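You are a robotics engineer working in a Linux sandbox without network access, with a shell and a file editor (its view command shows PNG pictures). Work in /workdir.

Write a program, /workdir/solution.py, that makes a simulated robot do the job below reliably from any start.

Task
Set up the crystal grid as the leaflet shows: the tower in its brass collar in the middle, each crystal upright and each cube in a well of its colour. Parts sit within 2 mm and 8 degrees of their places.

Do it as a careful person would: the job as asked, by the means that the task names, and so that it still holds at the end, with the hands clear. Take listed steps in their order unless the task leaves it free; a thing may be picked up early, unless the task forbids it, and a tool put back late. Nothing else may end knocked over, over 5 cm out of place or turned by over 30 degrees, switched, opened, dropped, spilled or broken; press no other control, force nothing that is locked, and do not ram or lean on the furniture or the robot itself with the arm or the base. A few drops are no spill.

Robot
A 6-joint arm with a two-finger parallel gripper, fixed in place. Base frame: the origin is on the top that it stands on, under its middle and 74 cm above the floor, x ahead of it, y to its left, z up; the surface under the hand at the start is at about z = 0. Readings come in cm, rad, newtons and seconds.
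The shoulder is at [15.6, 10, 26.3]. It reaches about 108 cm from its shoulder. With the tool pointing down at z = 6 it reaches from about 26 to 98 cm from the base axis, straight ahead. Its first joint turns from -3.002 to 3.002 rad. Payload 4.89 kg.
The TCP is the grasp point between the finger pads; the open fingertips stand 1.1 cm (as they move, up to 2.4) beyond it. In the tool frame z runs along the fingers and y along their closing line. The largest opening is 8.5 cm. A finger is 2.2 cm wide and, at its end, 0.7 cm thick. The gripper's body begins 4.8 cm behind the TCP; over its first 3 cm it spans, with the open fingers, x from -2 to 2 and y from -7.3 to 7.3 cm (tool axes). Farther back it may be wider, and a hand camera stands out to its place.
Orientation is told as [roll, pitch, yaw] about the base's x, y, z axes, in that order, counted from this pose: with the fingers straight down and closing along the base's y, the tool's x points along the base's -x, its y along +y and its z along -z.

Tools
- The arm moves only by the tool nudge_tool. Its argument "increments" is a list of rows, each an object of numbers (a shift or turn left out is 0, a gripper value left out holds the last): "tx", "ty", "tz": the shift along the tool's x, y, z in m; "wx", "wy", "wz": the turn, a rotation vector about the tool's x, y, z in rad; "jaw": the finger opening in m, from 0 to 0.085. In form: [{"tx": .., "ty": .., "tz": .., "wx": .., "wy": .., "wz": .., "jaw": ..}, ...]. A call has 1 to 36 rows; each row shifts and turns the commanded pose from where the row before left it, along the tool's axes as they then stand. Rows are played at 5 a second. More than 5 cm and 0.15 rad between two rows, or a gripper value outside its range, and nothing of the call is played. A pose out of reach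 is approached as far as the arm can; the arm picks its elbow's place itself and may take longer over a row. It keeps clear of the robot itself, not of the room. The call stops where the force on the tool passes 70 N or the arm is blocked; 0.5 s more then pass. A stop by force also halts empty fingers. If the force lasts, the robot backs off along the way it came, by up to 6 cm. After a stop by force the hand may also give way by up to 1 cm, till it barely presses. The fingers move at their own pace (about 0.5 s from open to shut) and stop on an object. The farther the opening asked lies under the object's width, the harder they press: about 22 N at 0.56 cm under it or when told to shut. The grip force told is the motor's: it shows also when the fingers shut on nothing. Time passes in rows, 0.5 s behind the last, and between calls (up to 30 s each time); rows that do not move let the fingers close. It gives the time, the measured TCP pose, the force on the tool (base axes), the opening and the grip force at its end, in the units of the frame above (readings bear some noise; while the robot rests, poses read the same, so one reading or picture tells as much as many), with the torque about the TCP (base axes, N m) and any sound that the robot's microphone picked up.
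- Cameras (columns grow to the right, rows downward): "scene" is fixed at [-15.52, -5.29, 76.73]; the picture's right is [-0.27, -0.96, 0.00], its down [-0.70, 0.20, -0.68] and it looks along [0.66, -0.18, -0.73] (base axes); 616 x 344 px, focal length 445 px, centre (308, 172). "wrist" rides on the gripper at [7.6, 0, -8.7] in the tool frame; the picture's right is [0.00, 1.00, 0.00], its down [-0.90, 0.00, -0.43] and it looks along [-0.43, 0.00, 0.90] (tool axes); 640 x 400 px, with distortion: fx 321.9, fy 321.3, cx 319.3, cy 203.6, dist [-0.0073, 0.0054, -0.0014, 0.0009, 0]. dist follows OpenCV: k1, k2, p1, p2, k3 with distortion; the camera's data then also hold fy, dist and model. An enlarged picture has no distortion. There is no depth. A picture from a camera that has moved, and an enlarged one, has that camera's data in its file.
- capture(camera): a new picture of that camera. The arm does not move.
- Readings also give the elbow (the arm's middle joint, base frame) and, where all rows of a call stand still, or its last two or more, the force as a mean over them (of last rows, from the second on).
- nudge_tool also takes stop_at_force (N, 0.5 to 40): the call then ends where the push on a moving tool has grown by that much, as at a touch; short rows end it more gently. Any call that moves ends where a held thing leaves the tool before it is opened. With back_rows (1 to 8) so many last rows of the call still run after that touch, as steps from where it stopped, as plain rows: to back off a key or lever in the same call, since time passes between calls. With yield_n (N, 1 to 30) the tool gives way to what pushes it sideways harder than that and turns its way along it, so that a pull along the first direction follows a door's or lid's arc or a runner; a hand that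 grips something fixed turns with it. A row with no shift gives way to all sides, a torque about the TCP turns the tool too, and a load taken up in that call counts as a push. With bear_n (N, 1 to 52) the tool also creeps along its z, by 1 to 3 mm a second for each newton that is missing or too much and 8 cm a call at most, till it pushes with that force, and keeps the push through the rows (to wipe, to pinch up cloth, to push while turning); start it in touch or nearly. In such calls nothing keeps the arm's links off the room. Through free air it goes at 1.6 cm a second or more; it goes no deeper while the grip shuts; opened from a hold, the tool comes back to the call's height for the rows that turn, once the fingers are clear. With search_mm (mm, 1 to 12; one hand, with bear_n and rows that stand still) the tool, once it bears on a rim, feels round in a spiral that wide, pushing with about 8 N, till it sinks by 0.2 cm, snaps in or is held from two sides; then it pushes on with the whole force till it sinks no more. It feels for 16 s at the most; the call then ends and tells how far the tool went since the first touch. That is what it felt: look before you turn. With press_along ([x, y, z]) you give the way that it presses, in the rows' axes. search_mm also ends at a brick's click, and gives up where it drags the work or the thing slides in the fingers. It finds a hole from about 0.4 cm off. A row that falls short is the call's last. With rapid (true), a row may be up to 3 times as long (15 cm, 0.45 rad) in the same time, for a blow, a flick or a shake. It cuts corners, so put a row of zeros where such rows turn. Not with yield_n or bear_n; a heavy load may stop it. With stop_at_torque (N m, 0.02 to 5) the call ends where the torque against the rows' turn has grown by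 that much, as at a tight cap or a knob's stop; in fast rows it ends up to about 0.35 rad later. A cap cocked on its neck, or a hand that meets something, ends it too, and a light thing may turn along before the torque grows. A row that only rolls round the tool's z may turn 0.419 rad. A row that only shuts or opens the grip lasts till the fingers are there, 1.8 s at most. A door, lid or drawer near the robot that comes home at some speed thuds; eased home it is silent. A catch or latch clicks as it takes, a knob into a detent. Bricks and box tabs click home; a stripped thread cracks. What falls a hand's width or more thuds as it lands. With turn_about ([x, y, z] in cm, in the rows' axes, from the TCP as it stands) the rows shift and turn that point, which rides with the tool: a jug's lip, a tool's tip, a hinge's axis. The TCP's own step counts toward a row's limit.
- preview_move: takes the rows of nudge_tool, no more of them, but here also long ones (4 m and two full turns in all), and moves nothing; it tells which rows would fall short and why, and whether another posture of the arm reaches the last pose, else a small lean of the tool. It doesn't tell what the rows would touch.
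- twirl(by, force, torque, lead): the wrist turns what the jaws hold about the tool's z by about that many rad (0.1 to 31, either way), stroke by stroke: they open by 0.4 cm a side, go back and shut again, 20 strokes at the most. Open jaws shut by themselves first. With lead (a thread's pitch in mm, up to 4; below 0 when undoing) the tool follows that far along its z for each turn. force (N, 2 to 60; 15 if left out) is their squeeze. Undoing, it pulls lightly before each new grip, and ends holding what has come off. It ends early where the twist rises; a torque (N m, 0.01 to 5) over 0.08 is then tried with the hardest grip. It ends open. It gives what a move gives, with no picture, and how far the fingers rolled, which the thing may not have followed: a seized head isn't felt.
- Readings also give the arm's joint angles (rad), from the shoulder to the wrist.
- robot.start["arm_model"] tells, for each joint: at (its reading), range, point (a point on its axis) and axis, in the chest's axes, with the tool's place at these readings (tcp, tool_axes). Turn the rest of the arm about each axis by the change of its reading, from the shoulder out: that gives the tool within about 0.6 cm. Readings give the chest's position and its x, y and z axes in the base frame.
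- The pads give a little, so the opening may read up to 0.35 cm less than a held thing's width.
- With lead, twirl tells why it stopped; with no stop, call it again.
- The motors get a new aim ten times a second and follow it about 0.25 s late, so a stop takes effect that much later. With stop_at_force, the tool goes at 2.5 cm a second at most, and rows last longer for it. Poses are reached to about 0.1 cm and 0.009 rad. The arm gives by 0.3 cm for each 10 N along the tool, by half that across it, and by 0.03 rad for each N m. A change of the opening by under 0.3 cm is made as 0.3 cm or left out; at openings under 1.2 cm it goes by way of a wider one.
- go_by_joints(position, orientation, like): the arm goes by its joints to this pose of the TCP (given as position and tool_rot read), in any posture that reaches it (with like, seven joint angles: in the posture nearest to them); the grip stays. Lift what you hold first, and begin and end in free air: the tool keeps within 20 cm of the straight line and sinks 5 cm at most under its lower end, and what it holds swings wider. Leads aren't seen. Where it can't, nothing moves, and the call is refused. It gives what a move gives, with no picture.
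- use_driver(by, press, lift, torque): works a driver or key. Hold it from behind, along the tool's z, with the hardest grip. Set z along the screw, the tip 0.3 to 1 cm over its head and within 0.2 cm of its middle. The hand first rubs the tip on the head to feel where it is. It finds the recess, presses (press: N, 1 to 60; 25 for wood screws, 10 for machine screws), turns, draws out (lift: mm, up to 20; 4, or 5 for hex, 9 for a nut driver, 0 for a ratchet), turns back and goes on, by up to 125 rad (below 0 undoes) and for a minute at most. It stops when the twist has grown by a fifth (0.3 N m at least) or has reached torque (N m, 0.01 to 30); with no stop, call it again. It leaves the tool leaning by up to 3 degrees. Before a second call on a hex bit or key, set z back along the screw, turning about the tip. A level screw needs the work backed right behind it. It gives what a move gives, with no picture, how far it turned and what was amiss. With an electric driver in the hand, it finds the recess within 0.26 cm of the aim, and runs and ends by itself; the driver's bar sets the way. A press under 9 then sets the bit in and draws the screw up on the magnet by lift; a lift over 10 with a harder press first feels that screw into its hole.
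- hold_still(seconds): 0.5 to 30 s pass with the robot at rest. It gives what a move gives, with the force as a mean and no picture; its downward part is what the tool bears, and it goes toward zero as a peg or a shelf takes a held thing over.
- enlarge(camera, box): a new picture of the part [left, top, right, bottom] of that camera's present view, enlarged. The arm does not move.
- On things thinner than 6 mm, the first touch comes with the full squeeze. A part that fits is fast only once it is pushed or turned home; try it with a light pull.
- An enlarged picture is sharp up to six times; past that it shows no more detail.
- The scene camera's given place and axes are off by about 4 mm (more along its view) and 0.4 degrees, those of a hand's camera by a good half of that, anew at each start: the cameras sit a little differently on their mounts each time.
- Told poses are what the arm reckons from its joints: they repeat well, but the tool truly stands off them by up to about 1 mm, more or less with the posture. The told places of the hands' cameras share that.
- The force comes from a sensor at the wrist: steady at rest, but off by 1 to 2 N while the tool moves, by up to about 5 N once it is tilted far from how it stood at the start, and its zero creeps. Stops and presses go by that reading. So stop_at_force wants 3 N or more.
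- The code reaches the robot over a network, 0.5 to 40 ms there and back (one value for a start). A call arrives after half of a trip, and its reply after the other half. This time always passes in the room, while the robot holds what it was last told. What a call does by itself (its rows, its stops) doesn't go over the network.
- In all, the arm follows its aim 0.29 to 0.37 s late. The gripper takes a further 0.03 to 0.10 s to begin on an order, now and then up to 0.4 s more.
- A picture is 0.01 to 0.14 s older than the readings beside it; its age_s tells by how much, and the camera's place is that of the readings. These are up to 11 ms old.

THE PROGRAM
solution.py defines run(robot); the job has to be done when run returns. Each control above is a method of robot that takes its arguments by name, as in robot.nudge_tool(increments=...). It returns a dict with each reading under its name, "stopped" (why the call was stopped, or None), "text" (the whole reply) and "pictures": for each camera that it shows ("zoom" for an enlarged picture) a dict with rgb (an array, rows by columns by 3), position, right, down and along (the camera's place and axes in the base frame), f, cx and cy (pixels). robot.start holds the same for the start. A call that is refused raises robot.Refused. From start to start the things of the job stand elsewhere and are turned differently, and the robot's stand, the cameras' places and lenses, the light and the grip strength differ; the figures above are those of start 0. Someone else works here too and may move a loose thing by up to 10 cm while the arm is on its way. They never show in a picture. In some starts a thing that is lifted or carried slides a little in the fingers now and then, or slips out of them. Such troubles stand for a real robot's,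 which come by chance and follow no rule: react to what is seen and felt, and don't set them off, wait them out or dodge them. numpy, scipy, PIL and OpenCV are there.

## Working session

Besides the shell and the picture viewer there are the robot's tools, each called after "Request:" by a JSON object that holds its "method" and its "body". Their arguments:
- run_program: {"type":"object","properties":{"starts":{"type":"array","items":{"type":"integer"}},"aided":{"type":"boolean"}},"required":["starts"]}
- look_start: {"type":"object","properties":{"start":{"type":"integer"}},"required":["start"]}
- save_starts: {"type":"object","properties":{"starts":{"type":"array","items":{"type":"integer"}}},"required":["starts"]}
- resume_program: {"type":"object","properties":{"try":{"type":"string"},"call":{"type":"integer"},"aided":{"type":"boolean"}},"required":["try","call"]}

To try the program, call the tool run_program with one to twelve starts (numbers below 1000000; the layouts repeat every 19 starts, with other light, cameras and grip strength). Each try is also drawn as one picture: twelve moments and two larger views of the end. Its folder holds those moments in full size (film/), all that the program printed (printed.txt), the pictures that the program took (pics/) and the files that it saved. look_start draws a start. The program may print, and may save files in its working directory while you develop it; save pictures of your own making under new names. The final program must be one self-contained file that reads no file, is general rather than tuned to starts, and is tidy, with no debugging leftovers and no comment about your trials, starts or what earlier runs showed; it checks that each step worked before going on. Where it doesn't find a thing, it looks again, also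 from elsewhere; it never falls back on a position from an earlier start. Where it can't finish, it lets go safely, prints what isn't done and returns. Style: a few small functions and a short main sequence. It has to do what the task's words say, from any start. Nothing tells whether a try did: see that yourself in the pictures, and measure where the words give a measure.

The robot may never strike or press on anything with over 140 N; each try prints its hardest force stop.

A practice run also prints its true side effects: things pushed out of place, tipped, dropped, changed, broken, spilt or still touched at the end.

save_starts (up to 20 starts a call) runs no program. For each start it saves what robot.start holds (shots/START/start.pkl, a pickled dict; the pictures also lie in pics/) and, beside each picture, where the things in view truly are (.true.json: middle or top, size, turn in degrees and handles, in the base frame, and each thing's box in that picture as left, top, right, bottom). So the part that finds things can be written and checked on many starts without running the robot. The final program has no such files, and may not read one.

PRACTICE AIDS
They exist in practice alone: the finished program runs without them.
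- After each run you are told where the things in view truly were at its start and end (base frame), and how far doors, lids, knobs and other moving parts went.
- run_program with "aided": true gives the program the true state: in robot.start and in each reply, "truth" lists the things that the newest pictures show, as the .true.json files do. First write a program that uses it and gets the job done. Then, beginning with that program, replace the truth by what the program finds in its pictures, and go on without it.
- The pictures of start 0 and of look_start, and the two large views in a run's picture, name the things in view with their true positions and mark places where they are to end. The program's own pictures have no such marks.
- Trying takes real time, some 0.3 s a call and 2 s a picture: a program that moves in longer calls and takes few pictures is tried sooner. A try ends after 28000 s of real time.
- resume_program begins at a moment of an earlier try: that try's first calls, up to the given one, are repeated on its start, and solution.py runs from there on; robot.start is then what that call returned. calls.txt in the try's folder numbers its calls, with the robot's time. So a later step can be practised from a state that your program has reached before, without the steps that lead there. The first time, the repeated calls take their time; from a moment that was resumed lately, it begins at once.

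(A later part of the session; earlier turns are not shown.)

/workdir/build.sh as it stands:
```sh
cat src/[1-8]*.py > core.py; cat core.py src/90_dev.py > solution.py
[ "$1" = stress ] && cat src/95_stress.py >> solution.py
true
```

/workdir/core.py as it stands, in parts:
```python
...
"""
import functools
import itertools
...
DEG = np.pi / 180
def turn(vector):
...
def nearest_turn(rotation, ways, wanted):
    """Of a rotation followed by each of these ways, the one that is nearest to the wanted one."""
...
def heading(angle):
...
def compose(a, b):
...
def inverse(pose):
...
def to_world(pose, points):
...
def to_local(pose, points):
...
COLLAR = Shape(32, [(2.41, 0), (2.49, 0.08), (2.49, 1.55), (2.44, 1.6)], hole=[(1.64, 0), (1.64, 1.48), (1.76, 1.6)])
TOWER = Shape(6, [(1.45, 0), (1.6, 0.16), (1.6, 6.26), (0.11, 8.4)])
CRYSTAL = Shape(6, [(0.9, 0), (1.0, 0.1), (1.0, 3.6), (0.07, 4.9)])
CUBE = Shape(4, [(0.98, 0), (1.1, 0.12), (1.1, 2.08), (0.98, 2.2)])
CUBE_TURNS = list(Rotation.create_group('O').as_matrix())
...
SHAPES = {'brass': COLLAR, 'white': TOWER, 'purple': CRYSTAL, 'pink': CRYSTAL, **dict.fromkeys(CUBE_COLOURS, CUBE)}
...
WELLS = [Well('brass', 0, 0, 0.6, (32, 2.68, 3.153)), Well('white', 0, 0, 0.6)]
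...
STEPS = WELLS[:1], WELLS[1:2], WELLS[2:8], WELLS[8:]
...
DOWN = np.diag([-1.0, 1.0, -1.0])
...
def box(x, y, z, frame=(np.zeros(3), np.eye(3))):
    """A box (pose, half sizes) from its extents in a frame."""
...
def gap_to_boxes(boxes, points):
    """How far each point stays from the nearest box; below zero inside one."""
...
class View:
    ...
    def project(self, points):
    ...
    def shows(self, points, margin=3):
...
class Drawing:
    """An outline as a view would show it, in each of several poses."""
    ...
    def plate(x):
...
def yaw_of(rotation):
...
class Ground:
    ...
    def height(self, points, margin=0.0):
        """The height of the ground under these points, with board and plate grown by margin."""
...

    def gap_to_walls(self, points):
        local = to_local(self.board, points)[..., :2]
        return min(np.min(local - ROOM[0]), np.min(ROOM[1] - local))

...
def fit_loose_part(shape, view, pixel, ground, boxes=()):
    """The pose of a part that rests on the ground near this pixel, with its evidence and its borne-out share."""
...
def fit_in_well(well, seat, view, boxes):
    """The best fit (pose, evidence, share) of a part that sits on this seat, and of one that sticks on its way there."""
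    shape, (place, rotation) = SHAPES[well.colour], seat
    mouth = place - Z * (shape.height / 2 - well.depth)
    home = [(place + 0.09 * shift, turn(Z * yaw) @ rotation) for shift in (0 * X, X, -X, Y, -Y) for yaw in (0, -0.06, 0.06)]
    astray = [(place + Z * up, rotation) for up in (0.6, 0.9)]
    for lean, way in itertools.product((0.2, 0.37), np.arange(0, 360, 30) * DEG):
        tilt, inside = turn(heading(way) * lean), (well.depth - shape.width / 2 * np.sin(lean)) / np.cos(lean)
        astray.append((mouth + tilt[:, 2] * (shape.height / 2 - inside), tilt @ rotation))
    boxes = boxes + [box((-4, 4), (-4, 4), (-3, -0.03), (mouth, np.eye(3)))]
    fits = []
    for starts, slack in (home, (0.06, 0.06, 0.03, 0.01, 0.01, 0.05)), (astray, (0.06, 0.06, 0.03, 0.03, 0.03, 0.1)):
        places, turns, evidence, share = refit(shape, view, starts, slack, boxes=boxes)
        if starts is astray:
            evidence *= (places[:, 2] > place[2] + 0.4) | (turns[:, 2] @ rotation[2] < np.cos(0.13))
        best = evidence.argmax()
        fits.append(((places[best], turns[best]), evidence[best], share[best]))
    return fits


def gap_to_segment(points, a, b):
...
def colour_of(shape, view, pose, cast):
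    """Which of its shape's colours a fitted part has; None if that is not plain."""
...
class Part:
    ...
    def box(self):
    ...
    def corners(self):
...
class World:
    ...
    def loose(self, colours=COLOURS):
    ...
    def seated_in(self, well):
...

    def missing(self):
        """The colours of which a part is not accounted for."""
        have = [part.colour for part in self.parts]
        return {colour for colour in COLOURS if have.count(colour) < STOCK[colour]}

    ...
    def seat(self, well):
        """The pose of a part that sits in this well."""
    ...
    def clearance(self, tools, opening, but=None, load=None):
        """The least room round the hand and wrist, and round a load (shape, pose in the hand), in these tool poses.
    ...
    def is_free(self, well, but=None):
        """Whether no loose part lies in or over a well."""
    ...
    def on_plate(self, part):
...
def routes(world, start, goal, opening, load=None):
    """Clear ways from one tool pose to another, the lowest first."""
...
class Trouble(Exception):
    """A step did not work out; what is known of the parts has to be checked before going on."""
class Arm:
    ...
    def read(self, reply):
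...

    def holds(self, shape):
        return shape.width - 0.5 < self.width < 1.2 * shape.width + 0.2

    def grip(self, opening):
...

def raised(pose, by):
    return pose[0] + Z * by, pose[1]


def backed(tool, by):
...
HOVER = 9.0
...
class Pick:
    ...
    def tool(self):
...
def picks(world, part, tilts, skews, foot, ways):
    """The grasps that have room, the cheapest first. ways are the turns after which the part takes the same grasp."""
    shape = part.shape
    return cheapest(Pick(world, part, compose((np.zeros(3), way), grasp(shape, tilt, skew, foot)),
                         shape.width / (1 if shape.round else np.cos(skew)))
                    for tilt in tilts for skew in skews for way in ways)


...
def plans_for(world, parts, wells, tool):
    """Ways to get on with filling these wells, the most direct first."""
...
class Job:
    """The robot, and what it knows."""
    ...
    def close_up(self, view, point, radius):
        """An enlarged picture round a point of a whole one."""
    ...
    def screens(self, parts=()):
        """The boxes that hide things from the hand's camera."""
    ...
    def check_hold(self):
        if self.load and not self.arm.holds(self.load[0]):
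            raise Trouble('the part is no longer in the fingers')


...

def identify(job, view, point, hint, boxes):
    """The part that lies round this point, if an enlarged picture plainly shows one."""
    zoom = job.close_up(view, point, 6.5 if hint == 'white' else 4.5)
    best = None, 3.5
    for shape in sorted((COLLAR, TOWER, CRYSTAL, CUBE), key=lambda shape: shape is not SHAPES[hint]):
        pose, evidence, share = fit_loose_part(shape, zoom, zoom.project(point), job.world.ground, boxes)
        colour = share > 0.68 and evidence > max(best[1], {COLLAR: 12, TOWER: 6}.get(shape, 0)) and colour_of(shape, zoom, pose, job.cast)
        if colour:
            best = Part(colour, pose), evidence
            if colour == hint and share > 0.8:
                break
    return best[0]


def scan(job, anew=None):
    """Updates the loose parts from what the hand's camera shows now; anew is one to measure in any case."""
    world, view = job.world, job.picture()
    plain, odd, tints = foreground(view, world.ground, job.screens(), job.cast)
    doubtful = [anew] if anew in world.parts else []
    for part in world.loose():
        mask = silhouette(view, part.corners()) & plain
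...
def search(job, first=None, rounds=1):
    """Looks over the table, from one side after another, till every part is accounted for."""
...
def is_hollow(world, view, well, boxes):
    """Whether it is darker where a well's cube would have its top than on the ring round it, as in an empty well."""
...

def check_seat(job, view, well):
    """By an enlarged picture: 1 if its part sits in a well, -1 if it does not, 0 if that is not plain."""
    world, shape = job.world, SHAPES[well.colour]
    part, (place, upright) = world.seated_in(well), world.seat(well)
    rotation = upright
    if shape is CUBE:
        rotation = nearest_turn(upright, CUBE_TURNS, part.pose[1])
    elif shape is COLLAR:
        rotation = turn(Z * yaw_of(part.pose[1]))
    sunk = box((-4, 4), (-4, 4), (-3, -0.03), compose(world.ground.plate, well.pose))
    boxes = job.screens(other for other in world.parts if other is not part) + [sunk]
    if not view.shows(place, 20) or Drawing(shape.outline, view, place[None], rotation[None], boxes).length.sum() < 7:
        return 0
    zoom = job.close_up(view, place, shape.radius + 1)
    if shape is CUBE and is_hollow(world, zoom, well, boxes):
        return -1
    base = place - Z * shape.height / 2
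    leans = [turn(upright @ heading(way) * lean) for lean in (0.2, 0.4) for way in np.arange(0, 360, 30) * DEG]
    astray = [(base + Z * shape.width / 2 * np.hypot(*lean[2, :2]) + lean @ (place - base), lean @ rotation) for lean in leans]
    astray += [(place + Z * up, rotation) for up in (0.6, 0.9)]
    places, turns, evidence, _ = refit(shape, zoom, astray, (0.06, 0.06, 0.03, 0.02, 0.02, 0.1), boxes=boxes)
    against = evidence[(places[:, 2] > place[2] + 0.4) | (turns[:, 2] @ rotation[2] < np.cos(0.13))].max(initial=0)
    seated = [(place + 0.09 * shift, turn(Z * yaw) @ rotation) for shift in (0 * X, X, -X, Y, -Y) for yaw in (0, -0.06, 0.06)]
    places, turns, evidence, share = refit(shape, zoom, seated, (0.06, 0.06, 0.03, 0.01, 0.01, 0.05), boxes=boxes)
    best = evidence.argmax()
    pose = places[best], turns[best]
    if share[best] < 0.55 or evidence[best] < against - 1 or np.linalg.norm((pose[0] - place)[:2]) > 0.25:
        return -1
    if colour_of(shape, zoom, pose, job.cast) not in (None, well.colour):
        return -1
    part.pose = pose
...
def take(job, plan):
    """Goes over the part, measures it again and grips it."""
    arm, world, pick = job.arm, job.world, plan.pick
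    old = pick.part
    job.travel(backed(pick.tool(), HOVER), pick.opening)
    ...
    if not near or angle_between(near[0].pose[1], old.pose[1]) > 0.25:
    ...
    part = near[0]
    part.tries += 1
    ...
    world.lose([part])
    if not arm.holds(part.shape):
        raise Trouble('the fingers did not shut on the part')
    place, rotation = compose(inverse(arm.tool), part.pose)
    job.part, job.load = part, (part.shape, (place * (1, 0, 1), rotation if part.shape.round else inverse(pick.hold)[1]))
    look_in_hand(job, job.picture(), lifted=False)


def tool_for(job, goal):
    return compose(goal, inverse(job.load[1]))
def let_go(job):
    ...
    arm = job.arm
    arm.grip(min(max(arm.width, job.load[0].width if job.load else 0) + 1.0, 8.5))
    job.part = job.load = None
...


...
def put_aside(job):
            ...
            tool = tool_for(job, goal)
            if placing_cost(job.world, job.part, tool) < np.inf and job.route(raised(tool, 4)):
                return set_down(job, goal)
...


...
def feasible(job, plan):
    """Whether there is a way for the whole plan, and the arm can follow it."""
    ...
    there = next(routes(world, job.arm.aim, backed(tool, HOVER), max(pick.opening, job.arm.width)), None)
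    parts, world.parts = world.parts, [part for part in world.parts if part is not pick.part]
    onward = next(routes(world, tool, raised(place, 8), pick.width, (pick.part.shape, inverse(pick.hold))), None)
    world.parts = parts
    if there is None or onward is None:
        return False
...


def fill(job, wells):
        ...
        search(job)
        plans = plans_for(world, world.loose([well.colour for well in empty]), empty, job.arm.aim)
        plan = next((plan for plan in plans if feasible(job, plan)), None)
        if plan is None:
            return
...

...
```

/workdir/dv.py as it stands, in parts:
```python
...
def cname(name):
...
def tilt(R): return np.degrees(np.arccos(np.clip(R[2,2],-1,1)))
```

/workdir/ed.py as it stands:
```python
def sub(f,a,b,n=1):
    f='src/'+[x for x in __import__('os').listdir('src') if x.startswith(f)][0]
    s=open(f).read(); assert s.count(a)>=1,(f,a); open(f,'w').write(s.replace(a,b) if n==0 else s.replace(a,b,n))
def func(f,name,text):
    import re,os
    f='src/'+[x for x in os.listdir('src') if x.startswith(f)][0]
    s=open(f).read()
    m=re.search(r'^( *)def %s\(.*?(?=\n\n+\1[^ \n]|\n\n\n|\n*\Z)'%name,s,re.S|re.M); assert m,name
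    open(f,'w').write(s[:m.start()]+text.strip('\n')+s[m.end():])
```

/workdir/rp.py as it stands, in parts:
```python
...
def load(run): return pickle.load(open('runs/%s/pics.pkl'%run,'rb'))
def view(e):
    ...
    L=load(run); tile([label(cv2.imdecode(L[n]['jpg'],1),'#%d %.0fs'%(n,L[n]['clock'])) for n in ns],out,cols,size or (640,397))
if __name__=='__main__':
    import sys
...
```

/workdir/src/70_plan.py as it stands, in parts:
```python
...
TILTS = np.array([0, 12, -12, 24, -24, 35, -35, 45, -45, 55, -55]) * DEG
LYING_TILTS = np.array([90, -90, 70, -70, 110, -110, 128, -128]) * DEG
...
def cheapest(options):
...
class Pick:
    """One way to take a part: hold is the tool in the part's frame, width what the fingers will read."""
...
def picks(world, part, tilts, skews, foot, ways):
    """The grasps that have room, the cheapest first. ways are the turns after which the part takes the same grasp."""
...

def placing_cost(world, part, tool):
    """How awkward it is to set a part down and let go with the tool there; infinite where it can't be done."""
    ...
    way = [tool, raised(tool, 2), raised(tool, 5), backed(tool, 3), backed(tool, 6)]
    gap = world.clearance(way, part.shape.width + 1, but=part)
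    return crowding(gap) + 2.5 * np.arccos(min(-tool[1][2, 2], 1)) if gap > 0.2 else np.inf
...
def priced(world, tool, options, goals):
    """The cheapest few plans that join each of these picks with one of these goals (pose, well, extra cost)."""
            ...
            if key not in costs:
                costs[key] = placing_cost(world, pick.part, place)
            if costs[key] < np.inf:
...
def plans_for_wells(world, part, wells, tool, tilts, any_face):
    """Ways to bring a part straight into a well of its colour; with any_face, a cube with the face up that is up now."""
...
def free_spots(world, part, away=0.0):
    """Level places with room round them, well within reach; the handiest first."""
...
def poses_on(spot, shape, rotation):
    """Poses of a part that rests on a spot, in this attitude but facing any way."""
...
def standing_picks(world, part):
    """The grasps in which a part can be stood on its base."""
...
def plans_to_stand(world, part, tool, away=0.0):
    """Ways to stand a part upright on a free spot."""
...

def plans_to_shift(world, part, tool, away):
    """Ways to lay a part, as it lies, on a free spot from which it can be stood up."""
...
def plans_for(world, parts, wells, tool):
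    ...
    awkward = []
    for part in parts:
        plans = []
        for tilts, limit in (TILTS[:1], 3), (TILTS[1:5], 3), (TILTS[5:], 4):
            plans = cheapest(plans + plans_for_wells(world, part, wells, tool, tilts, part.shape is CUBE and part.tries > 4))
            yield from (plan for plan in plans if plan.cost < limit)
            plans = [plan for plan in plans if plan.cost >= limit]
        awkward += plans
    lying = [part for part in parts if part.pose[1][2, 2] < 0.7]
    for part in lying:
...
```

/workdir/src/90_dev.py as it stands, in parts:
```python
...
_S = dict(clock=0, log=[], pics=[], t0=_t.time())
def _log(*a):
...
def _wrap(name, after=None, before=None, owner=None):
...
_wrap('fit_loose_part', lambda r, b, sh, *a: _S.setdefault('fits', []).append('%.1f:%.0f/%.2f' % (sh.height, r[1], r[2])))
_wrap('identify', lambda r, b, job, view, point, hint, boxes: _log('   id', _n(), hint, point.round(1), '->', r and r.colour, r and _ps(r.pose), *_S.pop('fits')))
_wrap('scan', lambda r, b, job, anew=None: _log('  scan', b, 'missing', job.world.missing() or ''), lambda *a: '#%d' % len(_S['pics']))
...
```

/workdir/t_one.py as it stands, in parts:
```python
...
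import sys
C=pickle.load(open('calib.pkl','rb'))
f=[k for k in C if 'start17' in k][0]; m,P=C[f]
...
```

```bash
cd /workdir && cat > e1.py <<'EOF'
from ed import *
sub('40',"""    boxes = boxes + [box((-4, 4), (-4, 4), (-3, -0.03), (mouth, np.eye(3)))]
""","")
sub('40',"""    def gap_to_walls(self, points):""","""    def slab(self):
        \"\"\"A box that hides what is sunk in the wells.\"\"\"
        return box((-13, 13), (-13, 13), (-3, -0.03), self.plate)

    def gap_to_walls(self, points):""")
func('80','identify','''
def identify(job, view, point, hint, boxes):
    """The part that lies round this point, if an enlarged picture plainly shows one."""
    world, zoom = job.world, job.close_up(view, point, 6.5 if hint == 'white' else 4.5)
    wells = [well for well in WELLS if SHAPES[well.colour] is CRYSTAL and not world.seated_in(well)
             and gap_to_segment(world.seat(well)[0], view.eye, 2 * point - view.eye) < 2.5]
    best = None, 3.5
    for shape in sorted((COLLAR, TOWER, CRYSTAL, CUBE), key=lambda shape: shape is not SHAPES[hint]):
        fits = [fit_loose_part(shape, zoom, zoom.project(point), world.ground, boxes)]
        for well in wells if shape is CRYSTAL else ():
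            fits += fit_in_well(well, world.seat(well), zoom, boxes + [world.ground.slab()])
        pose, evidence, share = max(fits, key=lambda fit: fit[1])
        plain = share > 0.68 and evidence > max(best[1], {COLLAR: 12, TOWER: 6}.get(shape, 0))
        colour = plain and colour_of(shape, zoom, pose, job.cast)
        if colour:
            best = Part(colour, pose), evidence
            if colour == hint and share > 0.8:
                break
    return best[0]
''')
func('80','check_seat','''
def check_seat(job, view, well):
    """By an enlarged picture: 1 if its part sits in a well, -1 if it does not, 0 if that is not plain."""
    world, shape = job.world, SHAPES[well.colour]
    part, (place, rotation) = world.seated_in(well), world.seat(well)
    if shape is CUBE:
        rotation = nearest_turn(rotation, CUBE_TURNS, part.pose[1])
    elif shape is COLLAR:
        rotation = turn(Z * yaw_of(part.pose[1]))
    boxes = job.screens(other for other in world.parts if other is not part) + [world.ground.slab()]
    if not view.shows(place, 20) or Drawing(shape.outline, view, place[None], rotation[None], boxes).length.sum() < 7:
        return 0
    zoom = job.close_up(view, place, shape.radius + 1)
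    if shape is CUBE and is_hollow(world, zoom, well, boxes):
        return -1
    (pose, evidence, share), (_, against, _) = fit_in_well(well, (place, rotation), zoom, boxes)
    if share < 0.55 or evidence < against - 1 or np.linalg.norm((pose[0] - place)[:2]) > 0.25:
        return -1
    if colour_of(shape, zoom, pose, job.cast) not in (None, well.colour):
        return -1
    part.pose = pose
    return int(evidence > against)
''')
sub('90',"""_wrap('identify', lambda""","""_wrap('fit_in_well', lambda r, b, *a: _S.update(fit=r[0], fit0=r[1]))
_wrap('identify', lambda""")
EOF
python e1.py && sh build.sh && cat > t_cs.py <<'EOF'
# replays check_seat on logged pictures, old verdict against new
from rp import *
import sys,os,re,collections
class A: pass
res=collections.Counter()
for run in sorted(os.listdir('runs')):
    if run[:3] not in sys.argv[1:]: continue
    L=load(run); last=None
    for l in open('runs/%s/log.txt'%run):
        m=re.search(r'seat #(\d+) (\w+) (-?\d) \[',l)
        if not m: continue
        n=int(m[1]); e=L[n]; v=view(e); W=World(e['plate'])
        for c,p,w in e['parts']:
            q=Part(c,p); q.well=None if w is None else WELLS[w]; W.parts.append(q)
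        cand=[w for w in WELLS if w.colour==m[2] and W.seated_in(w)]
        well=min(cand,key=lambda w:np.linalg.norm(v.project(W.seat(w)[0])-v.size/2))
        j=Job.__new__(Job); j.world=W; j.load=None; j.arm=A(); j.arm.tool=e['tool']; j.arm.width=e['width']; j.cast=e['cast']; j.close_up=lambda *a:v
        r=check_seat(j,v,well)
        tr=[t for t in e['truth'] or [] if cname(t['name'])==m[2] and np.linalg.norm(np.array(t['centre'])-W.seat(well)[0])<0.3 and min(t['tilt']%90,-t['tilt']%90)<3]
        res[bool(tr),int(m[3]),r]+=1
        if (r==1 and not tr) or (r==-1 and tr): print(run,n,m[2],'truth',bool(tr),'old',m[3],'new',r)
print(sorted(res.items()))
EOF
time python t_cs.py 022 023
```

```text
022_start29 62 pink truth True old 0 new -1
022_start44 72 purple truth True old 0 new -1
022_start51 41 pink truth True old -1 new -1
023_start72 487 green truth True old 0 new -1
[((False, -1, -1), 28), ((False, 1, -1), 1), ((True, -1, -1), 1), ((True, 0, -1), 3), ((True, 0, 0), 3), ((True, 1, 0), 2), ((True, 1, 1), 947)]
real	3m25.014s
user	3m24.827s
sys	0m0.308s
```

```bash
cd /workdir && cat > t_drop.py <<'EOF'
# planner on random resting poses of a dropped part
from dv import *
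import sys,collections
C=list(pickle.load(open('calib.pkl','rb')).values())
class FA:
    width=8.5
    def can_follow(s,p): return True
class J: pass
def case(seed,kind,zone):
    rng=np.random.default_rng(seed); P=C[rng.integers(len(C))][1]; W=World(P)
    step={'collar':0,'tower':1,'crystal':2,'cube':3}[kind]
    order=list(rng.permutation(STEPS[step])); k=rng.integers(len(order))
    for w in sum(STEPS[:step],[])+order[:k]:
        p=Part(w.colour,W.seat(w)); p.well=w; W.parts.append(p)
    colour=order[k].colour; sh=SHAPES[colour]
    while True:
        R=turn(Z*rng.uniform(0,7))
        if sh is CUBE: R=R@CUBE_TURNS[rng.integers(24)]
        elif sh is not COLLAR and rng.random()<0.7: R=R@turn(Y*np.pi/2)
        r=np.sqrt(rng.uniform(0,12**2)) if zone=='plate' else rng.uniform(12.4,17)
        c=P[0]*(1,1,0)+heading(rng.uniform(0,7))*r
        c[2]=W.ground.height(c)-(sh.corners@R[2]).min()
        p=Part(colour,(c,R)); sk=to_world(p.pose,sh.skin)
        if np.any(sk[:,2]<W.ground.height(sk)-0.05): continue
        if all(gap_to_boxes([p.box()],to_world(o.pose,o.shape.skin)).min()>0.0 for o in W.parts): break
    W.parts.append(p); p.tries=1
    return W,p,order[k:]
def story(W,p,empty):
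    j=J(); j.world=W; j.arm=FA(); j.arm.aim=(W.ground.plate[0]+Z*20,DOWN); out=[]
    wells=STEPS[[empty[0] in s for s in STEPS].index(True)]
    for _ in range(6):
        empty=[w for w in wells if not W.seated_in(w)]
        pl=next((q for q in plans_for(W,W.loose([w.colour for w in empty]),empty,j.arm.aim) if feasible(j,q)),None)
        if pl is None: return out+['NOPLAN']
        q=pl.pick.part; out.append(('' if q is p else 'other ')+('well' if pl.well else 'spot'))
        q.pose,q.well=pl.goal,pl.well; q.tries+=1
        if p.well: return out
    return out+['LOOP']
if __name__=='__main__':
    kind,zone,a,b=sys.argv[1],sys.argv[2],int(sys.argv[3]),int(sys.argv[4]); res=collections.Counter()
    for seed in range(a,b):
        W,p,empty=case(seed,kind,zone); loc=to_local(W.ground.plate,p.pose[0]); R=p.pose[1]; t0=time.time()
        s=story(W,p,empty); res[' '.join(s)]+=1
        if s[-1]!='well': print(seed,s,'r %.1f'%np.hypot(*loc[:2]),loc,'top',R[:,2]@W.ground.plate[1],'seated',len(W.parts)-1,'%.0fs'%(time.time()-t0),flush=True)
    print(kind,zone,res)
EOF
(timeout 550 python t_drop.py crystal plate 0 80 > /tmp/a.txt &  timeout 550 python t_drop.py cube plate 0 80 > /tmp/b.txt; wait); cat /tmp/a.txt /tmp/b.txt
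```

```text
29 ['NOPLAN'] r 7.5 [ 6.68 -3.47  1.  ] top [-0.62 -0.79  0.  ] seated 5 1s
41 ['NOPLAN'] r 9.5 [-3.83  8.65  1.  ] top [0.47 0.88 0.  ] seated 7 2s
65 ['NOPLAN'] r 6.7 [-1.22  6.62  1.  ] top [-0.85  0.53  0.  ] seated 7 2s
crystal plate Counter({'well': 31, 'spot well': 29, 'spot spot well': 17, 'NOPLAN': 3})
12 ['NOPLAN'] r 5.8 [0.1  5.76 1.1 ] top [-0.77  0.64  0.  ] seated 9 3s
23 ['NOPLAN'] r 5.4 [-0.25 -5.38  1.1 ] top [0. 0. 1.] seated 8 6s
33 ['NOPLAN'] r 7.6 [-6.65 -3.69  1.1 ] top [-0.11 -0.99  0.  ] seated 11 3s
39 ['NOPLAN'] r 4.7 [ 0.16 -4.66  1.1 ] top [0.61 0.79 0.  ] seated 9 3s
44 ['NOPLAN'] r 7.0 [-0.22  6.97  1.1 ] top [-0.42 -0.91  0.  ] seated 13 3s
49 ['NOPLAN'] r 3.8 [-3.5   1.51  1.1 ] top [-0.93  0.38  0.  ] seated 11 3s
60 ['NOPLAN'] r 8.9 [-4.24  7.83  1.1 ] top [ 0.  0. -1.] seated 13 2s
cube plate Counter({'spot spot well': 30, 'well': 27, 'spot well': 16, 'NOPLAN': 7})
```

```bash
cd /workdir && cat > e1.py <<'EOF'
from ed import *
sub('10','import functools','import copy\nimport functools')
sub('50','''    def missing(self):''','''    def without(self, part):
        """The world as it would be with this part gone."""
        world = copy.copy(self)
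        world.parts = [other for other in self.parts if other is not part]
        return world

    def missing(self):''')
sub('60','''    def holds(self, shape):
        return shape.width - 0.5 < self.width < 1.2 * shape.width + 0.2
''','''    def holds(self, load):
        return span(load) - 0.5 < self.width < 1.2 * span(load) + 0.2
''')
sub('60','''def raised(pose, by):''','''def span(load):
    """How wide a load (shape, pose in the hand) is between the fingers."""
    shape, held = load
    return shape.height if abs(held[1][1, 2]) > 0.7 else shape.width


def raised(pose, by):''')
sub('70','def placing_cost(world, part, tool):','def placing_cost(world, part, tool, width):')
sub('70','gap = world.clearance(way, part.shape.width + 1, but=part)','gap = world.clearance(way, width + 1, but=part)')
sub('70','placing_cost(world, pick.part, place)','placing_cost(world, pick.part, place, span((pick.part.shape, inverse(pick.hold))))')
func('70','plans_to_shift','''
def any_picks(world, part):
    """The grasps in which a part can be lifted at all; failing others, a lying crystal is taken by its two ends."""
    shape, axis = part.shape, part.pose[1][:, 2]
    skews = np.array([0, 30]) * DEG if shape.sides == 6 else [0]
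    tilts, ways = (TILTS, CUBE_TURNS) if shape is CUBE else (np.r_[TILTS, LYING_TILTS], shape.spins)
    found = picks(world, part, tilts, skews, max(0.6, shape.height / 2 - 1.6), ways)
    if found or shape is not CRYSTAL or abs(axis[2]) > 0.3:
        return found
    turns = [turn(Z * np.arctan2(-axis[0] * side, axis[1] * side)) @ DOWN @ turn(Y * tilt) for side in (1, -1) for tilt in TILTS]
    return cheapest(Pick(world, part, compose(inverse(part.pose), backed((part.pose[0], rotation), 1.3)), shape.height)
                    for rotation in turns)


def plans_to_shift(world, part, tool, away):
    """Ways to lay a part, as it lies, on a free spot from which it can be stood up."""
    goals = [(pose, None, 0.3 * rank + pick.cost) for rank, spot in enumerate(free_spots(world, part, away)[:3])
             for pose in poses_on(spot, part.shape, part.pose[1])
             for pick in standing_picks(world.without(part), Part(part.colour, pose))[:1]]
    return priced(world, tool, any_picks(world, part)[:6], goals)


def plans_to_make_room(world, parts, tool):
    """Ways to put aside what is near these parts or lies on the plate; a seated part only if that frees one of them."""
    def distance(other):
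        return min(np.linalg.norm(other.pose[0] - part.pose[0]) for part in parts)

    for other in world.loose():
        if other not in parts and other.tries < 4 and (world.on_plate(other) or distance(other) < 9):
            yield from plans_to_stand(world, other, tool, 12)
            yield from plans_to_shift(world, other, tool, 12)
    hemmed = [part for part in parts if not any_picks(world, part)]
    for other in sorted((other for other in world.parts if other.well in WELLS[1:]), key=distance)[:5]:
        if any(any_picks(world.without(other), part) for part in hemmed):
            yield from plans_to_stand(world, other, tool, 12)
''')
s=open('src/70_plan.py').read()
i=s.index("    for part in parts:\n        yield from plans_for_wells(world, part, wells, tool, TILTS, True)")
s=s[:i]+'''    for part in parts:
        yield from plans_for_wells(world, part, wells, tool, TILTS, True) if part.shape is CUBE else ()
    yield from plans_to_make_room(world, parts, tool) if parts else ()
    for part in parts:
        if part.tries < 4:
            yield from plans_to_stand(world, part, tool, 6)
            yield from plans_to_shift(world, part, tool, 6)
'''
open('src/70_plan.py','w').write(s)
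sub('80','self.arm.holds(self.load[0])','self.arm.holds(self.load)')
sub('80','''    if not arm.holds(part.shape):
        raise Trouble('the fingers did not shut on the part')
    place, rotation = compose(inverse(arm.tool), part.pose)
    job.part, job.load = part, (part.shape, (place * (1, 0, 1), rotation if part.shape.round else inverse(pick.hold)[1]))
''','''    place, rotation = compose(inverse(arm.tool), part.pose)
    load = part.shape, (place * (1, 0, 1), rotation if part.shape.round else inverse(pick.hold)[1])
    if not arm.holds(load):
        raise Trouble('the fingers did not shut on the part')
    job.part, job.load = part, load
''')
sub('80','job.load[0].width if job.load else 0','span(job.load) if job.load else 0')
sub('80','placing_cost(job.world, job.part, tool) <','placing_cost(job.world, job.part, tool, span(job.load)) <')
sub('80','''    parts, world.parts = world.parts, [part for part in world.parts if part is not pick.part]
    onward = next(routes(world, tool, raised(place, 8), pick.width, (pick.part.shape, inverse(pick.hold))), None)
    world.parts = parts
''','''    onward = next(routes(world.without(pick.part), tool, raised(place, 8), pick.width, (pick.part.shape, inverse(pick.hold))), None)
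''')
EOF
python e1.py && sh build.sh && sed -i "s/    for _ in range(6):/    for _ in range(12):/; s/if s\[-1\]!='well':/if s[-1]!='well' or 'other spot' in s:/" t_drop.py && (timeout 550 python t_drop.py crystal plate 0 130 > /tmp/a.txt &  timeout 550 python t_drop.py cube plate 0 100 > /tmp/b.txt; wait); cat /tmp/a.txt /tmp/b.txt
```

```text
29 ['NOPLAN'] r 7.5 [ 6.68 -3.47  1.  ] top [-0.62 -0.79  0.  ] seated 5 3s
41 ['NOPLAN'] r 9.5 [-3.83  8.65  1.  ] top [0.47 0.88 0.  ] seated 7 4s
65 ['NOPLAN'] r 6.7 [-1.22  6.62  1.  ] top [-0.85  0.53  0.  ] seated 7 3s
82 ['other spot', 'spot', 'spot', 'well'] r 6.6 [-6.15 -2.47  1.  ] top [-0.96 -0.29  0.  ] seated 6 5s
91 ['NOPLAN'] r 5.3 [-4.77  2.19  1.  ] top [ 0.94 -0.35  0.  ] seated 6 4s
crystal plate Counter({'spot well': 53, 'well': 48, 'spot spot well': 24, 'NOPLAN': 4, 'other spot spot spot well': 1})
12 ['NOPLAN'] r 5.8 [0.1  5.76 1.1 ] top [-0.77  0.64  0.  ] seated 9 8s
23 ['other spot', 'well'] r 5.4 [-0.25 -5.38  1.1 ] top [0. 0. 1.] seated 8 6s
33 ['NOPLAN'] r 7.6 [-6.65 -3.69  1.1 ] top [-0.11 -0.99  0.  ] seated 11 7s
39 ['NOPLAN'] r 4.7 [ 0.16 -4.66  1.1 ] top [0.61 0.79 0.  ] seated 9 7s
44 ['NOPLAN'] r 7.0 [-0.22  6.97  1.1 ] top [-0.42 -0.91  0.  ] seated 13 8s
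49 ['NOPLAN'] r 3.8 [-3.5   1.51  1.1 ] top [-0.93  0.38  0.  ] seated 11 9s
60 ['NOPLAN'] r 8.9 [-4.24  7.83  1.1 ] top [ 0.  0. -1.] seated 13 2s
87 ['NOPLAN'] r 5.2 [4.2  3.09 1.1 ] top [0.14 0.99 0.  ] seated 12 9s
90 ['NOPLAN'] r 4.2 [-0.8   4.17  1.1 ] top [ 0.16 -0.99  0.  ] seated 9 8s
95 ['NOPLAN'] r 4.8 [0.26 4.82 1.1 ] top [ 0.83 -0.56  0.  ] seated 10 8s
cube plate Counter({'spot spot well': 38, 'well': 33, 'spot well': 19, 'NOPLAN': 9, 'other spot well': 1})
```

```bash
cd /workdir && cat > t_drop2.py <<'EOF'
from t_drop import *
for kind,seeds in ('crystal',(29,41,65,91)),('cube',(12,33,39,44,49,60,87,90,95)):
  for seed in seeds:
    W,p,empty=case(seed,kind,'plate'); j=J(); j.world=W; j.arm=FA(); j.arm.aim=(W.ground.plate[0]+Z*20,DOWN)
    pk=any_picks(W,p); sh=plans_to_shift(W,p,j.arm.aim,4)
    near=sorted([o for o in W.parts if o.well in WELLS[1:]],key=lambda o:np.linalg.norm(o.pose[0]-p.pose[0]))[:4]
    print(kind,seed,'picks',len(pk),[round(q.cost,1) for q in pk[:3]],'shift',len(sh),'feas',sum(feasible(j,q) for q in sh),'free wells',[W.is_free(w,p) for w in empty if w.colour==p.colour],
      [(o.colour,len(any_picks(W.without(o),p)),len(standing_picks(W,o)),sum(feasible(j,q) for q in plans_to_stand(W,o,j.arm.aim,12)[:4])) for o in near])
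    if sh:
        q=sh[0]; tool=q.pick.tool(); place=compose(q.goal,q.pick.hold); load=(p.shape,inverse(q.pick.hold))
        print('    there',next(routes(W,j.arm.aim,backed(tool,HOVER),8.5),None) is not None,'onward',next(routes(W.without(p),tool,raised(place,8),q.pick.width,load),None) is not None,'clear',W.without(p).clearance([tool],q.pick.width),W.without(p).clearance([raised(tool,k) for k in range(10)],q.pick.width), 'tilt',180-tilt(tool[1]))
EOF
python t_drop2.py
```

```text
crystal 29 picks 0 [] shift 0 feas 0 free wells [True] [('purple', 7, 0, 0), ('pink', 8, 0, 0), ('white', 0, 88, 4), ('pink', 0, 0, 0)]
crystal 41 picks 0 [] shift 0 feas 0 free wells [True] [('purple', 5, 0, 0), ('pink', 0, 0, 0), ('pink', 0, 0, 0), ('white', 0, 87, 4)]
crystal 65 picks 0 [] shift 0 feas 0 free wells [True] [('purple', 7, 0, 0), ('pink', 8, 0, 0), ('white', 0, 62, 4), ('pink', 0, 0, 0)]
crystal 91 picks 0 [] shift 0 feas 0 free wells [True] [('pink', 7, 0, 0), ('white', 0, 86, 4), ('purple', 0, 0, 0), ('pink', 0, 0, 0)]
cube 12 picks 0 [] shift 0 feas 0 free wells [True] [('pink', 2, 0, 0), ('purple', 5, 0, 0), ('orange', 0, 7, 4), ('white', 0, 87, 4)]
cube 33 picks 0 [] shift 0 feas 0 free wells [True] [('pink', 18, 0, 0), ('purple', 16, 0, 0), ('white', 0, 86, 4), ('teal', 0, 19, 4)]
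cube 39 picks 0 [] shift 0 feas 0 free wells [True] [('pink', 2, 0, 0), ('purple', 0, 0, 0), ('white', 0, 82, 4), ('purple', 0, 0, 0)]
cube 44 picks 0 [] shift 0 feas 0 free wells [True] [('purple', 13, 0, 0), ('pink', 7, 0, 0), ('white', 0, 86, 4), ('yellow', 0, 15, 4)]
cube 49 picks 0 [] shift 0 feas 0 free wells [True] [('pink', 0, 0, 0), ('purple', 0, 0, 0), ('white', 0, 45, 4), ('yellow', 0, 18, 4)]
cube 60 picks 4 [np.float64(5.0), np.float64(5.0), np.float64(5.9)] shift 0 feas 0 free wells [True] [('purple', 23, 0, 0), ('orange', 4, 11, 4), ('pink', 4, 0, 0), ('pink', 4, 0, 0)]
cube 87 picks 0 [] shift 0 feas 0 free wells [True] [('pink', 6, 0, 0), ('purple', 0, 0, 0), ('white', 0, 87, 4), ('purple', 0, 0, 0)]
cube 90 picks 0 [] shift 0 feas 0 free wells [True] [('purple', 0, 0, 0), ('pink', 0, 0, 0), ('white', 0, 71, 4), ('orange', 0, 13, 4)]
cube 95 picks 0 [] shift 0 feas 0 free wells [True] [('pink', 1, 0, 0), ('purple', 3, 0, 0), ('white', 0, 79, 4), ('purple', 0, 0, 0)]
```

```bash
cd /workdir && cat > e1.py <<'EOF'
from ed import *
func('70','plans_to_make_room','''
def plans_to_make_room(world, part, tool):
    """Ways to put aside what is near a part or lies on the plate and, where it is hemmed in there, a seated neighbour."""
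    others = [other for other in world.parts if other is not part and other.tries < 4]
    others.sort(key=lambda other: np.linalg.norm(other.pose[0] - part.pose[0]))
    for other in others:
        if not other.well and (world.on_plate(other) or np.linalg.norm(other.pose[0] - part.pose[0]) < 9):
            yield from plans_to_stand(world, other, tool, 12)
            yield from plans_to_shift(world, other, tool, 12)
    neighbours = [other for other in others if other.well in WELLS[1:] and world.on_plate(part)][:4]
    for other in sorted(neighbours, key=lambda other: not any_picks(world.without(other), part)):
        yield from plans_to_stand(world, other, tool, 12)
''')
sub('70','''    yield from plans_to_make_room(world, parts, tool) if parts else ()
    for part in parts:
        if part.tries < 4:
''','''    for part in parts:
        yield from plans_to_make_room(world, part, tool)
        if part.tries < 4:
''')
sub('70','''    shape = part.shape
    found = picks(world, part, TILTS, np.array([0, 30]) * DEG if shape.sides == 6 else [0],
                  max(0.3, shape.height / 2 - 2.2), shape.spins)
''','''    shape = part.shape
    foot = max(0.3, shape.height / 2 - 2.2) + (part.well.depth if part.well else 0)
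    found = picks(world, part, TILTS, np.array([0, 30]) * DEG if shape.sides == 6 else [0], foot, shape.spins)
''')
EOF
python e1.py && sh build.sh && (timeout 570 python t_drop.py crystal plate 0 130 > /tmp/a.txt &  timeout 570 python t_drop.py cube plate 0 100 > /tmp/b.txt; wait); cat /tmp/a.txt /tmp/b.txt
```

```text
21 ['other spot', 'well'] r 7.8 [-5.51 -5.53  2.45] top [0. 0. 1.] seated 4 4s
29 ['other spot', 'other well', 'spot', 'well'] r 7.5 [ 6.68 -3.47  1.  ] top [-0.62 -0.79  0.  ] seated 5 3s
41 ['other spot', 'spot', 'other well', 'spot', 'well'] r 9.5 [-3.83  8.65  1.  ] top [0.47 0.88 0.  ] seated 7 5s
65 ['other spot', 'spot', 'other well', 'spot', 'well'] r 6.7 [-1.22  6.62  1.  ] top [-0.85  0.53  0.  ] seated 7 6s
66 ['other spot', 'well'] r 3.8 [ 3.84 -0.3   2.45] top [0. 0. 1.] seated 6 7s
82 ['other spot', 'other well', 'spot', 'spot', 'well'] r 6.6 [-6.15 -2.47  1.  ] top [-0.96 -0.29  0.  ] seated 6 5s
91 ['other spot', 'other spot', 'other well', 'other spot', 'other well', 'other spot', 'other well', 'other spot', 'other well', 'other spot', 'other well', 'other spot', 'LOOP'] r 5.3 [-4.77  2.19  1.  ] top [ 0.94 -0.35  0.  ] seated 6 26s
crystal plate Counter({'spot well': 51, 'well': 48, 'spot spot well': 24, 'other spot well': 2, 'other spot spot other well spot well': 2, 'other spot other well spot well': 1, 'other spot other well spot spot well': 1, 'other spot other spot other well other spot other well other spot other well other spot other well other spot other well other spot LOOP': 1})
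12 ['other spot', 'spot', 'spot', 'well'] r 5.8 [0.1  5.76 1.1 ] top [-0.77  0.64  0.  ] seated 9 8s
23 ['other spot', 'well'] r 5.4 [-0.25 -5.38  1.1 ] top [0. 0. 1.] seated 8 6s
33 ['other spot', 'spot', 'spot', 'well'] r 7.6 [-6.65 -3.69  1.1 ] top [-0.11 -0.99  0.  ] seated 11 8s
39 ['other spot', 'spot', 'spot', 'well'] r 4.7 [ 0.16 -4.66  1.1 ] top [0.61 0.79 0.  ] seated 9 7s
44 ['other spot', 'spot', 'spot', 'well'] r 7.0 [-0.22  6.97  1.1 ] top [-0.42 -0.91  0.  ] seated 13 8s
49 ['other spot', 'other spot', 'spot', 'well'] r 3.8 [-3.5   1.51  1.1 ] top [-0.93  0.38  0.  ] seated 11 14s
60 ['other spot', 'well'] r 8.9 [-4.24  7.83  1.1 ] top [ 0.  0. -1.] seated 13 5s
85 ['other spot', 'well'] r 8.7 [-4.71 -7.31  1.1 ] top [0. 0. 1.] seated 11 6s
87 ['other spot', 'spot', 'spot', 'well'] r 5.2 [4.2  3.09 1.1 ] top [0.14 0.99 0.  ] seated 12 9s
90 ['other spot', 'other spot', 'spot', 'spot', 'well'] r 4.2 [-0.8   4.17  1.1 ] top [ 0.16 -0.99  0.  ] seated 9 15s
95 ['other spot', 'spot', 'spot', 'well'] r 4.8 [0.26 4.82 1.1 ] top [ 0.83 -0.56  0.  ] seated 10 9s
cube plate Counter({'spot spot well': 38, 'well': 33, 'spot well': 18, 'other spot spot spot well': 6, 'other spot well': 3, 'other spot other spot spot well': 1, 'other spot other spot spot spot well': 1})
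```

```bash
cd /workdir && cat > e1.py <<'EOF'
from ed import *
s=open('src/70_plan.py').read()
i=s.index("def plans_to_make_room")
s=s[:i]+'''def plans_to_make_room(world, part, tool):
    """Ways to move what lies near a part or on the plate, then the part itself, and last a seated part that hems it in."""
    near = sorted((other for other in world.parts if other is not part and other.tries < 4),
                  key=lambda other: np.linalg.norm(other.pose[0] - part.pose[0]))
    for other in near:
        if not other.well and (world.on_plate(other) or np.linalg.norm(other.pose[0] - part.pose[0]) < 9):
            yield from plans_to_stand(world, other, tool, 12)
            yield from plans_to_shift(world, other, tool, 12)
    if part.tries < 4 or world.on_plate(part):
        yield from plans_to_stand(world, part, tool, 6)
        yield from plans_to_shift(world, part, tool, 6)
    neighbours = [other for other in near if other.well in WELLS[1:] and world.on_plate(part)][:4]
    for other in sorted(neighbours, key=lambda other: not any_picks(world.without(other), part)):
        yield from plans_to_stand(world, other, tool, 12)


def plans_with(world, parts, wells, tool):
    """Ways to bring one of these parts nearer to its well, the most direct first."""
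    awkward = []
    for part in parts:
        plans = []
        for tilts, limit in (TILTS[:1], 3), (TILTS[1:5], 3), (TILTS[5:], 4):
            plans = cheapest(plans + plans_for_wells(world, part, wells, tool, tilts, part.shape is CUBE and part.tries > 4))
            yield from (plan for plan in plans if plan.cost < limit)
            plans = [plan for plan in plans if plan.cost >= limit]
        awkward += plans
    lying = [part for part in parts if part.pose[1][2, 2] < 0.7]
    for part in lying:
        yield from plans_to_stand(world, part, tool)
    for part in lying:
        yield from plans_to_shift(world, part, tool, 4)
    yield from cheapest(awkward)
    for part in parts:
        yield from plans_for_wells(world, part, wells, tool, TILTS, True) if part.shape is CUBE else ()
    for part in parts:
        yield from plans_to_make_room(world, part, tool)


def plans_for(world, wells, tool):
    """Ways to get on with filling these wells; what has strayed on to the plate comes first."""
    parts = sorted(world.loose([well.colour for well in wells]),
                   key=lambda part: (part.tries, np.linalg.norm(part.pose[0] - world.ground.plate[0])))
    for strayed in True, False:
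        yield from plans_with(world, [part for part in parts if world.on_plate(part) == strayed], wells, tool)
'''
open('src/70_plan.py','w').write(s)
sub('80','''        plans = plans_for(world, world.loose([well.colour for well in empty]), empty, job.arm.aim)
        plan = next((plan for plan in plans if feasible(job, plan)), None)
''','''        plan = next((plan for plan in plans_for(world, empty, job.arm.aim) if feasible(job, plan)), None)
''')
EOF
python e1.py && sh build.sh && sed -i 's/plans_for(W,W.loose(\[w.colour for w in empty\]),empty/plans_for(W,empty/' t_drop.py t_plan.py && (timeout 570 python t_drop.py crystal plate 20 200 > /tmp/a.txt & (timeout 280 python t_drop.py cube edge 0 60; timeout 280 python t_drop.py crystal edge 0 60) > /tmp/b.txt; wait); cat /tmp/a.txt /tmp/b.txt
```

```text
29 ['other spot', 'spot', 'other well', 'well'] r 7.5 [ 6.68 -3.47  1.  ] top [-0.62 -0.79  0.  ] seated 5 4s
41 ['other spot', 'spot', 'other well', 'spot', 'well'] r 9.5 [-3.83  8.65  1.  ] top [0.47 0.88 0.  ] seated 7 6s
65 ['other spot', 'spot', 'other well', 'spot', 'well'] r 6.7 [-1.22  6.62  1.  ] top [-0.85  0.53  0.  ] seated 7 7s
82 ['other spot', 'spot', 'other well', 'spot', 'well'] r 6.6 [-6.15 -2.47  1.  ] top [-0.96 -0.29  0.  ] seated 6 7s
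91 ['other spot', 'other spot', 'other spot', 'spot', 'other well', 'other well', 'well'] r 5.3 [-4.77  2.19  1.  ] top [ 0.94 -0.35  0.  ] seated 6 13s
151 ['other spot', 'spot', 'other well', 'spot', 'well'] r 5.2 [-4.26 -2.95  1.  ] top [0.55 0.84 0.  ] seated 3 4s
167 ['other spot', 'other spot', 'other spot', 'other spot', 'other well', 'other spot', 'other well', 'other spot', 'other well', 'other spot', 'other well', 'other well', 'LOOP'] r 7.3 [-1.07  7.24  1.  ] top [-0.08  1.    0.  ] seated 6 39s
188 ['other spot', 'spot', 'other well', 'well'] r 5.0 [4.51 2.27 1.  ] top [0.97 0.23 0.  ] seated 5 4s
crystal plate Counter({'spot well': 70, 'well': 66, 'spot spot well': 36, 'other spot spot other well spot well': 4, 'other spot spot other well well': 2, 'other spot other spot other spot spot other well other well well': 1, 'other spot other spot other spot other spot other well other spot other well other spot other well other spot other well other well LOOP': 1})
10 ['NOPLAN'] r 16.8 [-4.66 16.14 -1.6 ] top [ 0.  0. -1.] seated 11 1s
20 ['NOPLAN'] r 16.9 [-2.51 16.75 -1.6 ] top [ 0.  0. -1.] seated 10 1s
22 ['NOPLAN'] r 16.9 [-7.59 15.15 -1.6 ] top [0. 0. 1.] seated 9 4s
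32 ['NOPLAN'] r 16.8 [ 0.18 16.85 -1.6 ] top [-1.  -0.1  0. ] seated 9 2s
47 ['NOPLAN'] r 16.2 [ 6.76 14.7  -1.6 ] top [ 0.  0. -1.] seated 8 1s
49 ['NOPLAN'] r 16.4 [-0.81 16.38 -1.6 ] top [ 0.  0. -1.] seated 11 1s
51 ['NOPLAN'] r 16.1 [-6.6  14.69 -1.6 ] top [ 1.   -0.05  0.  ] seated 12 2s
54 ['NOPLAN'] r 14.5 [ 0.56 14.48 -1.6 ] top [-0.82 -0.57  0.  ] seated 13 1s
55 ['NOPLAN'] r 15.9 [-3.44 15.49 -1.6 ] top [ 0.3  -0.95  0.  ] seated 12 1s
57 ['NOPLAN'] r 14.9 [ 2.94 14.64 -1.6 ] top [ 0.  0. -1.] seated 10 0s
cube edge Counter({'spot spot well': 24, 'well': 17, 'NOPLAN': 10, 'spot well': 9})
2 ['NOPLAN'] r 16.5 [-10.87  12.41  -0.8 ] top [ 0.75 -0.66  0.  ] seated 4 1s
10 ['NOPLAN'] r 15.6 [-6.01 14.36 -1.7 ] top [ 0.94 -0.33  0.  ] seated 5 1s
18 ['NOPLAN'] r 15.4 [ 9.56 12.03 -0.8 ] top [-0.87 -0.49  0.  ] seated 2 1s
22 ['NOPLAN'] r 16.3 [-5.79 15.26 -0.25] top [0. 0. 1.] seated 3 10s
27 ['NOPLAN'] r 14.5 [ 2.65 14.23 -0.25] top [0. 0. 1.] seated 4 10s
32 ['NOPLAN'] r 16.8 [ 0.18 16.85 -0.25] top [0. 0. 1.] seated 3 10s
39 ['NOPLAN'] r 15.9 [ 1.53 15.84 -1.7 ] top [-0.96 -0.3   0.  ] seated 3 1s
crystal edge Counter({'well': 22, 'spot well': 16, 'spot spot well': 15, 'NOPLAN': 7})
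```

```bash
cd /workdir && cat > src/96_force.py <<'EOF'

# ---- dev: force the rare plans
_picks0, _plans0 = picks, plans_for
def plans_for(world, wells, tool):
    global picks
    for part in world.loose([w.colour for w in wells]):
        if part.shape is CRYSTAL and abs(part.pose[1][2, 2]) < 0.3 and part.tries == 0:
            picks = lambda w, p, *a: [] if p is part else _picks0(w, p, *a)
            found = plans_to_shift(world, part, tool, 4)
            picks = _picks0
            _log('FORCE lengthwise', len(found))
            yield from found
    if len(wells) in (2, 3) and wells[0] in STEPS[3]:
        for shape in CRYSTAL, CUBE, TOWER:
            if _S.setdefault(('un', shape.height), 0) < 1:
                _S['un', shape.height] += 1
                for other in [p for p in world.parts if p.well and p.shape is shape][:2]:
                    _log('FORCE unseat', other.colour)
                    yield from plans_to_stand(world, other, tool, 12)
    yield from _plans0(world, wells, tool)
EOF
cat > build.sh <<'EOF'
cat src/[1-8]*.py > core.py; cat core.py src/90_dev.py > solution.py
[ "$1" = stress ] && cat src/95_stress.py >> solution.py
[ "$1" = force ] && cat src/96_force.py >> solution.py
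true
EOF
sh build.sh force; python -c "import solution"
```

```text
(no output)
```

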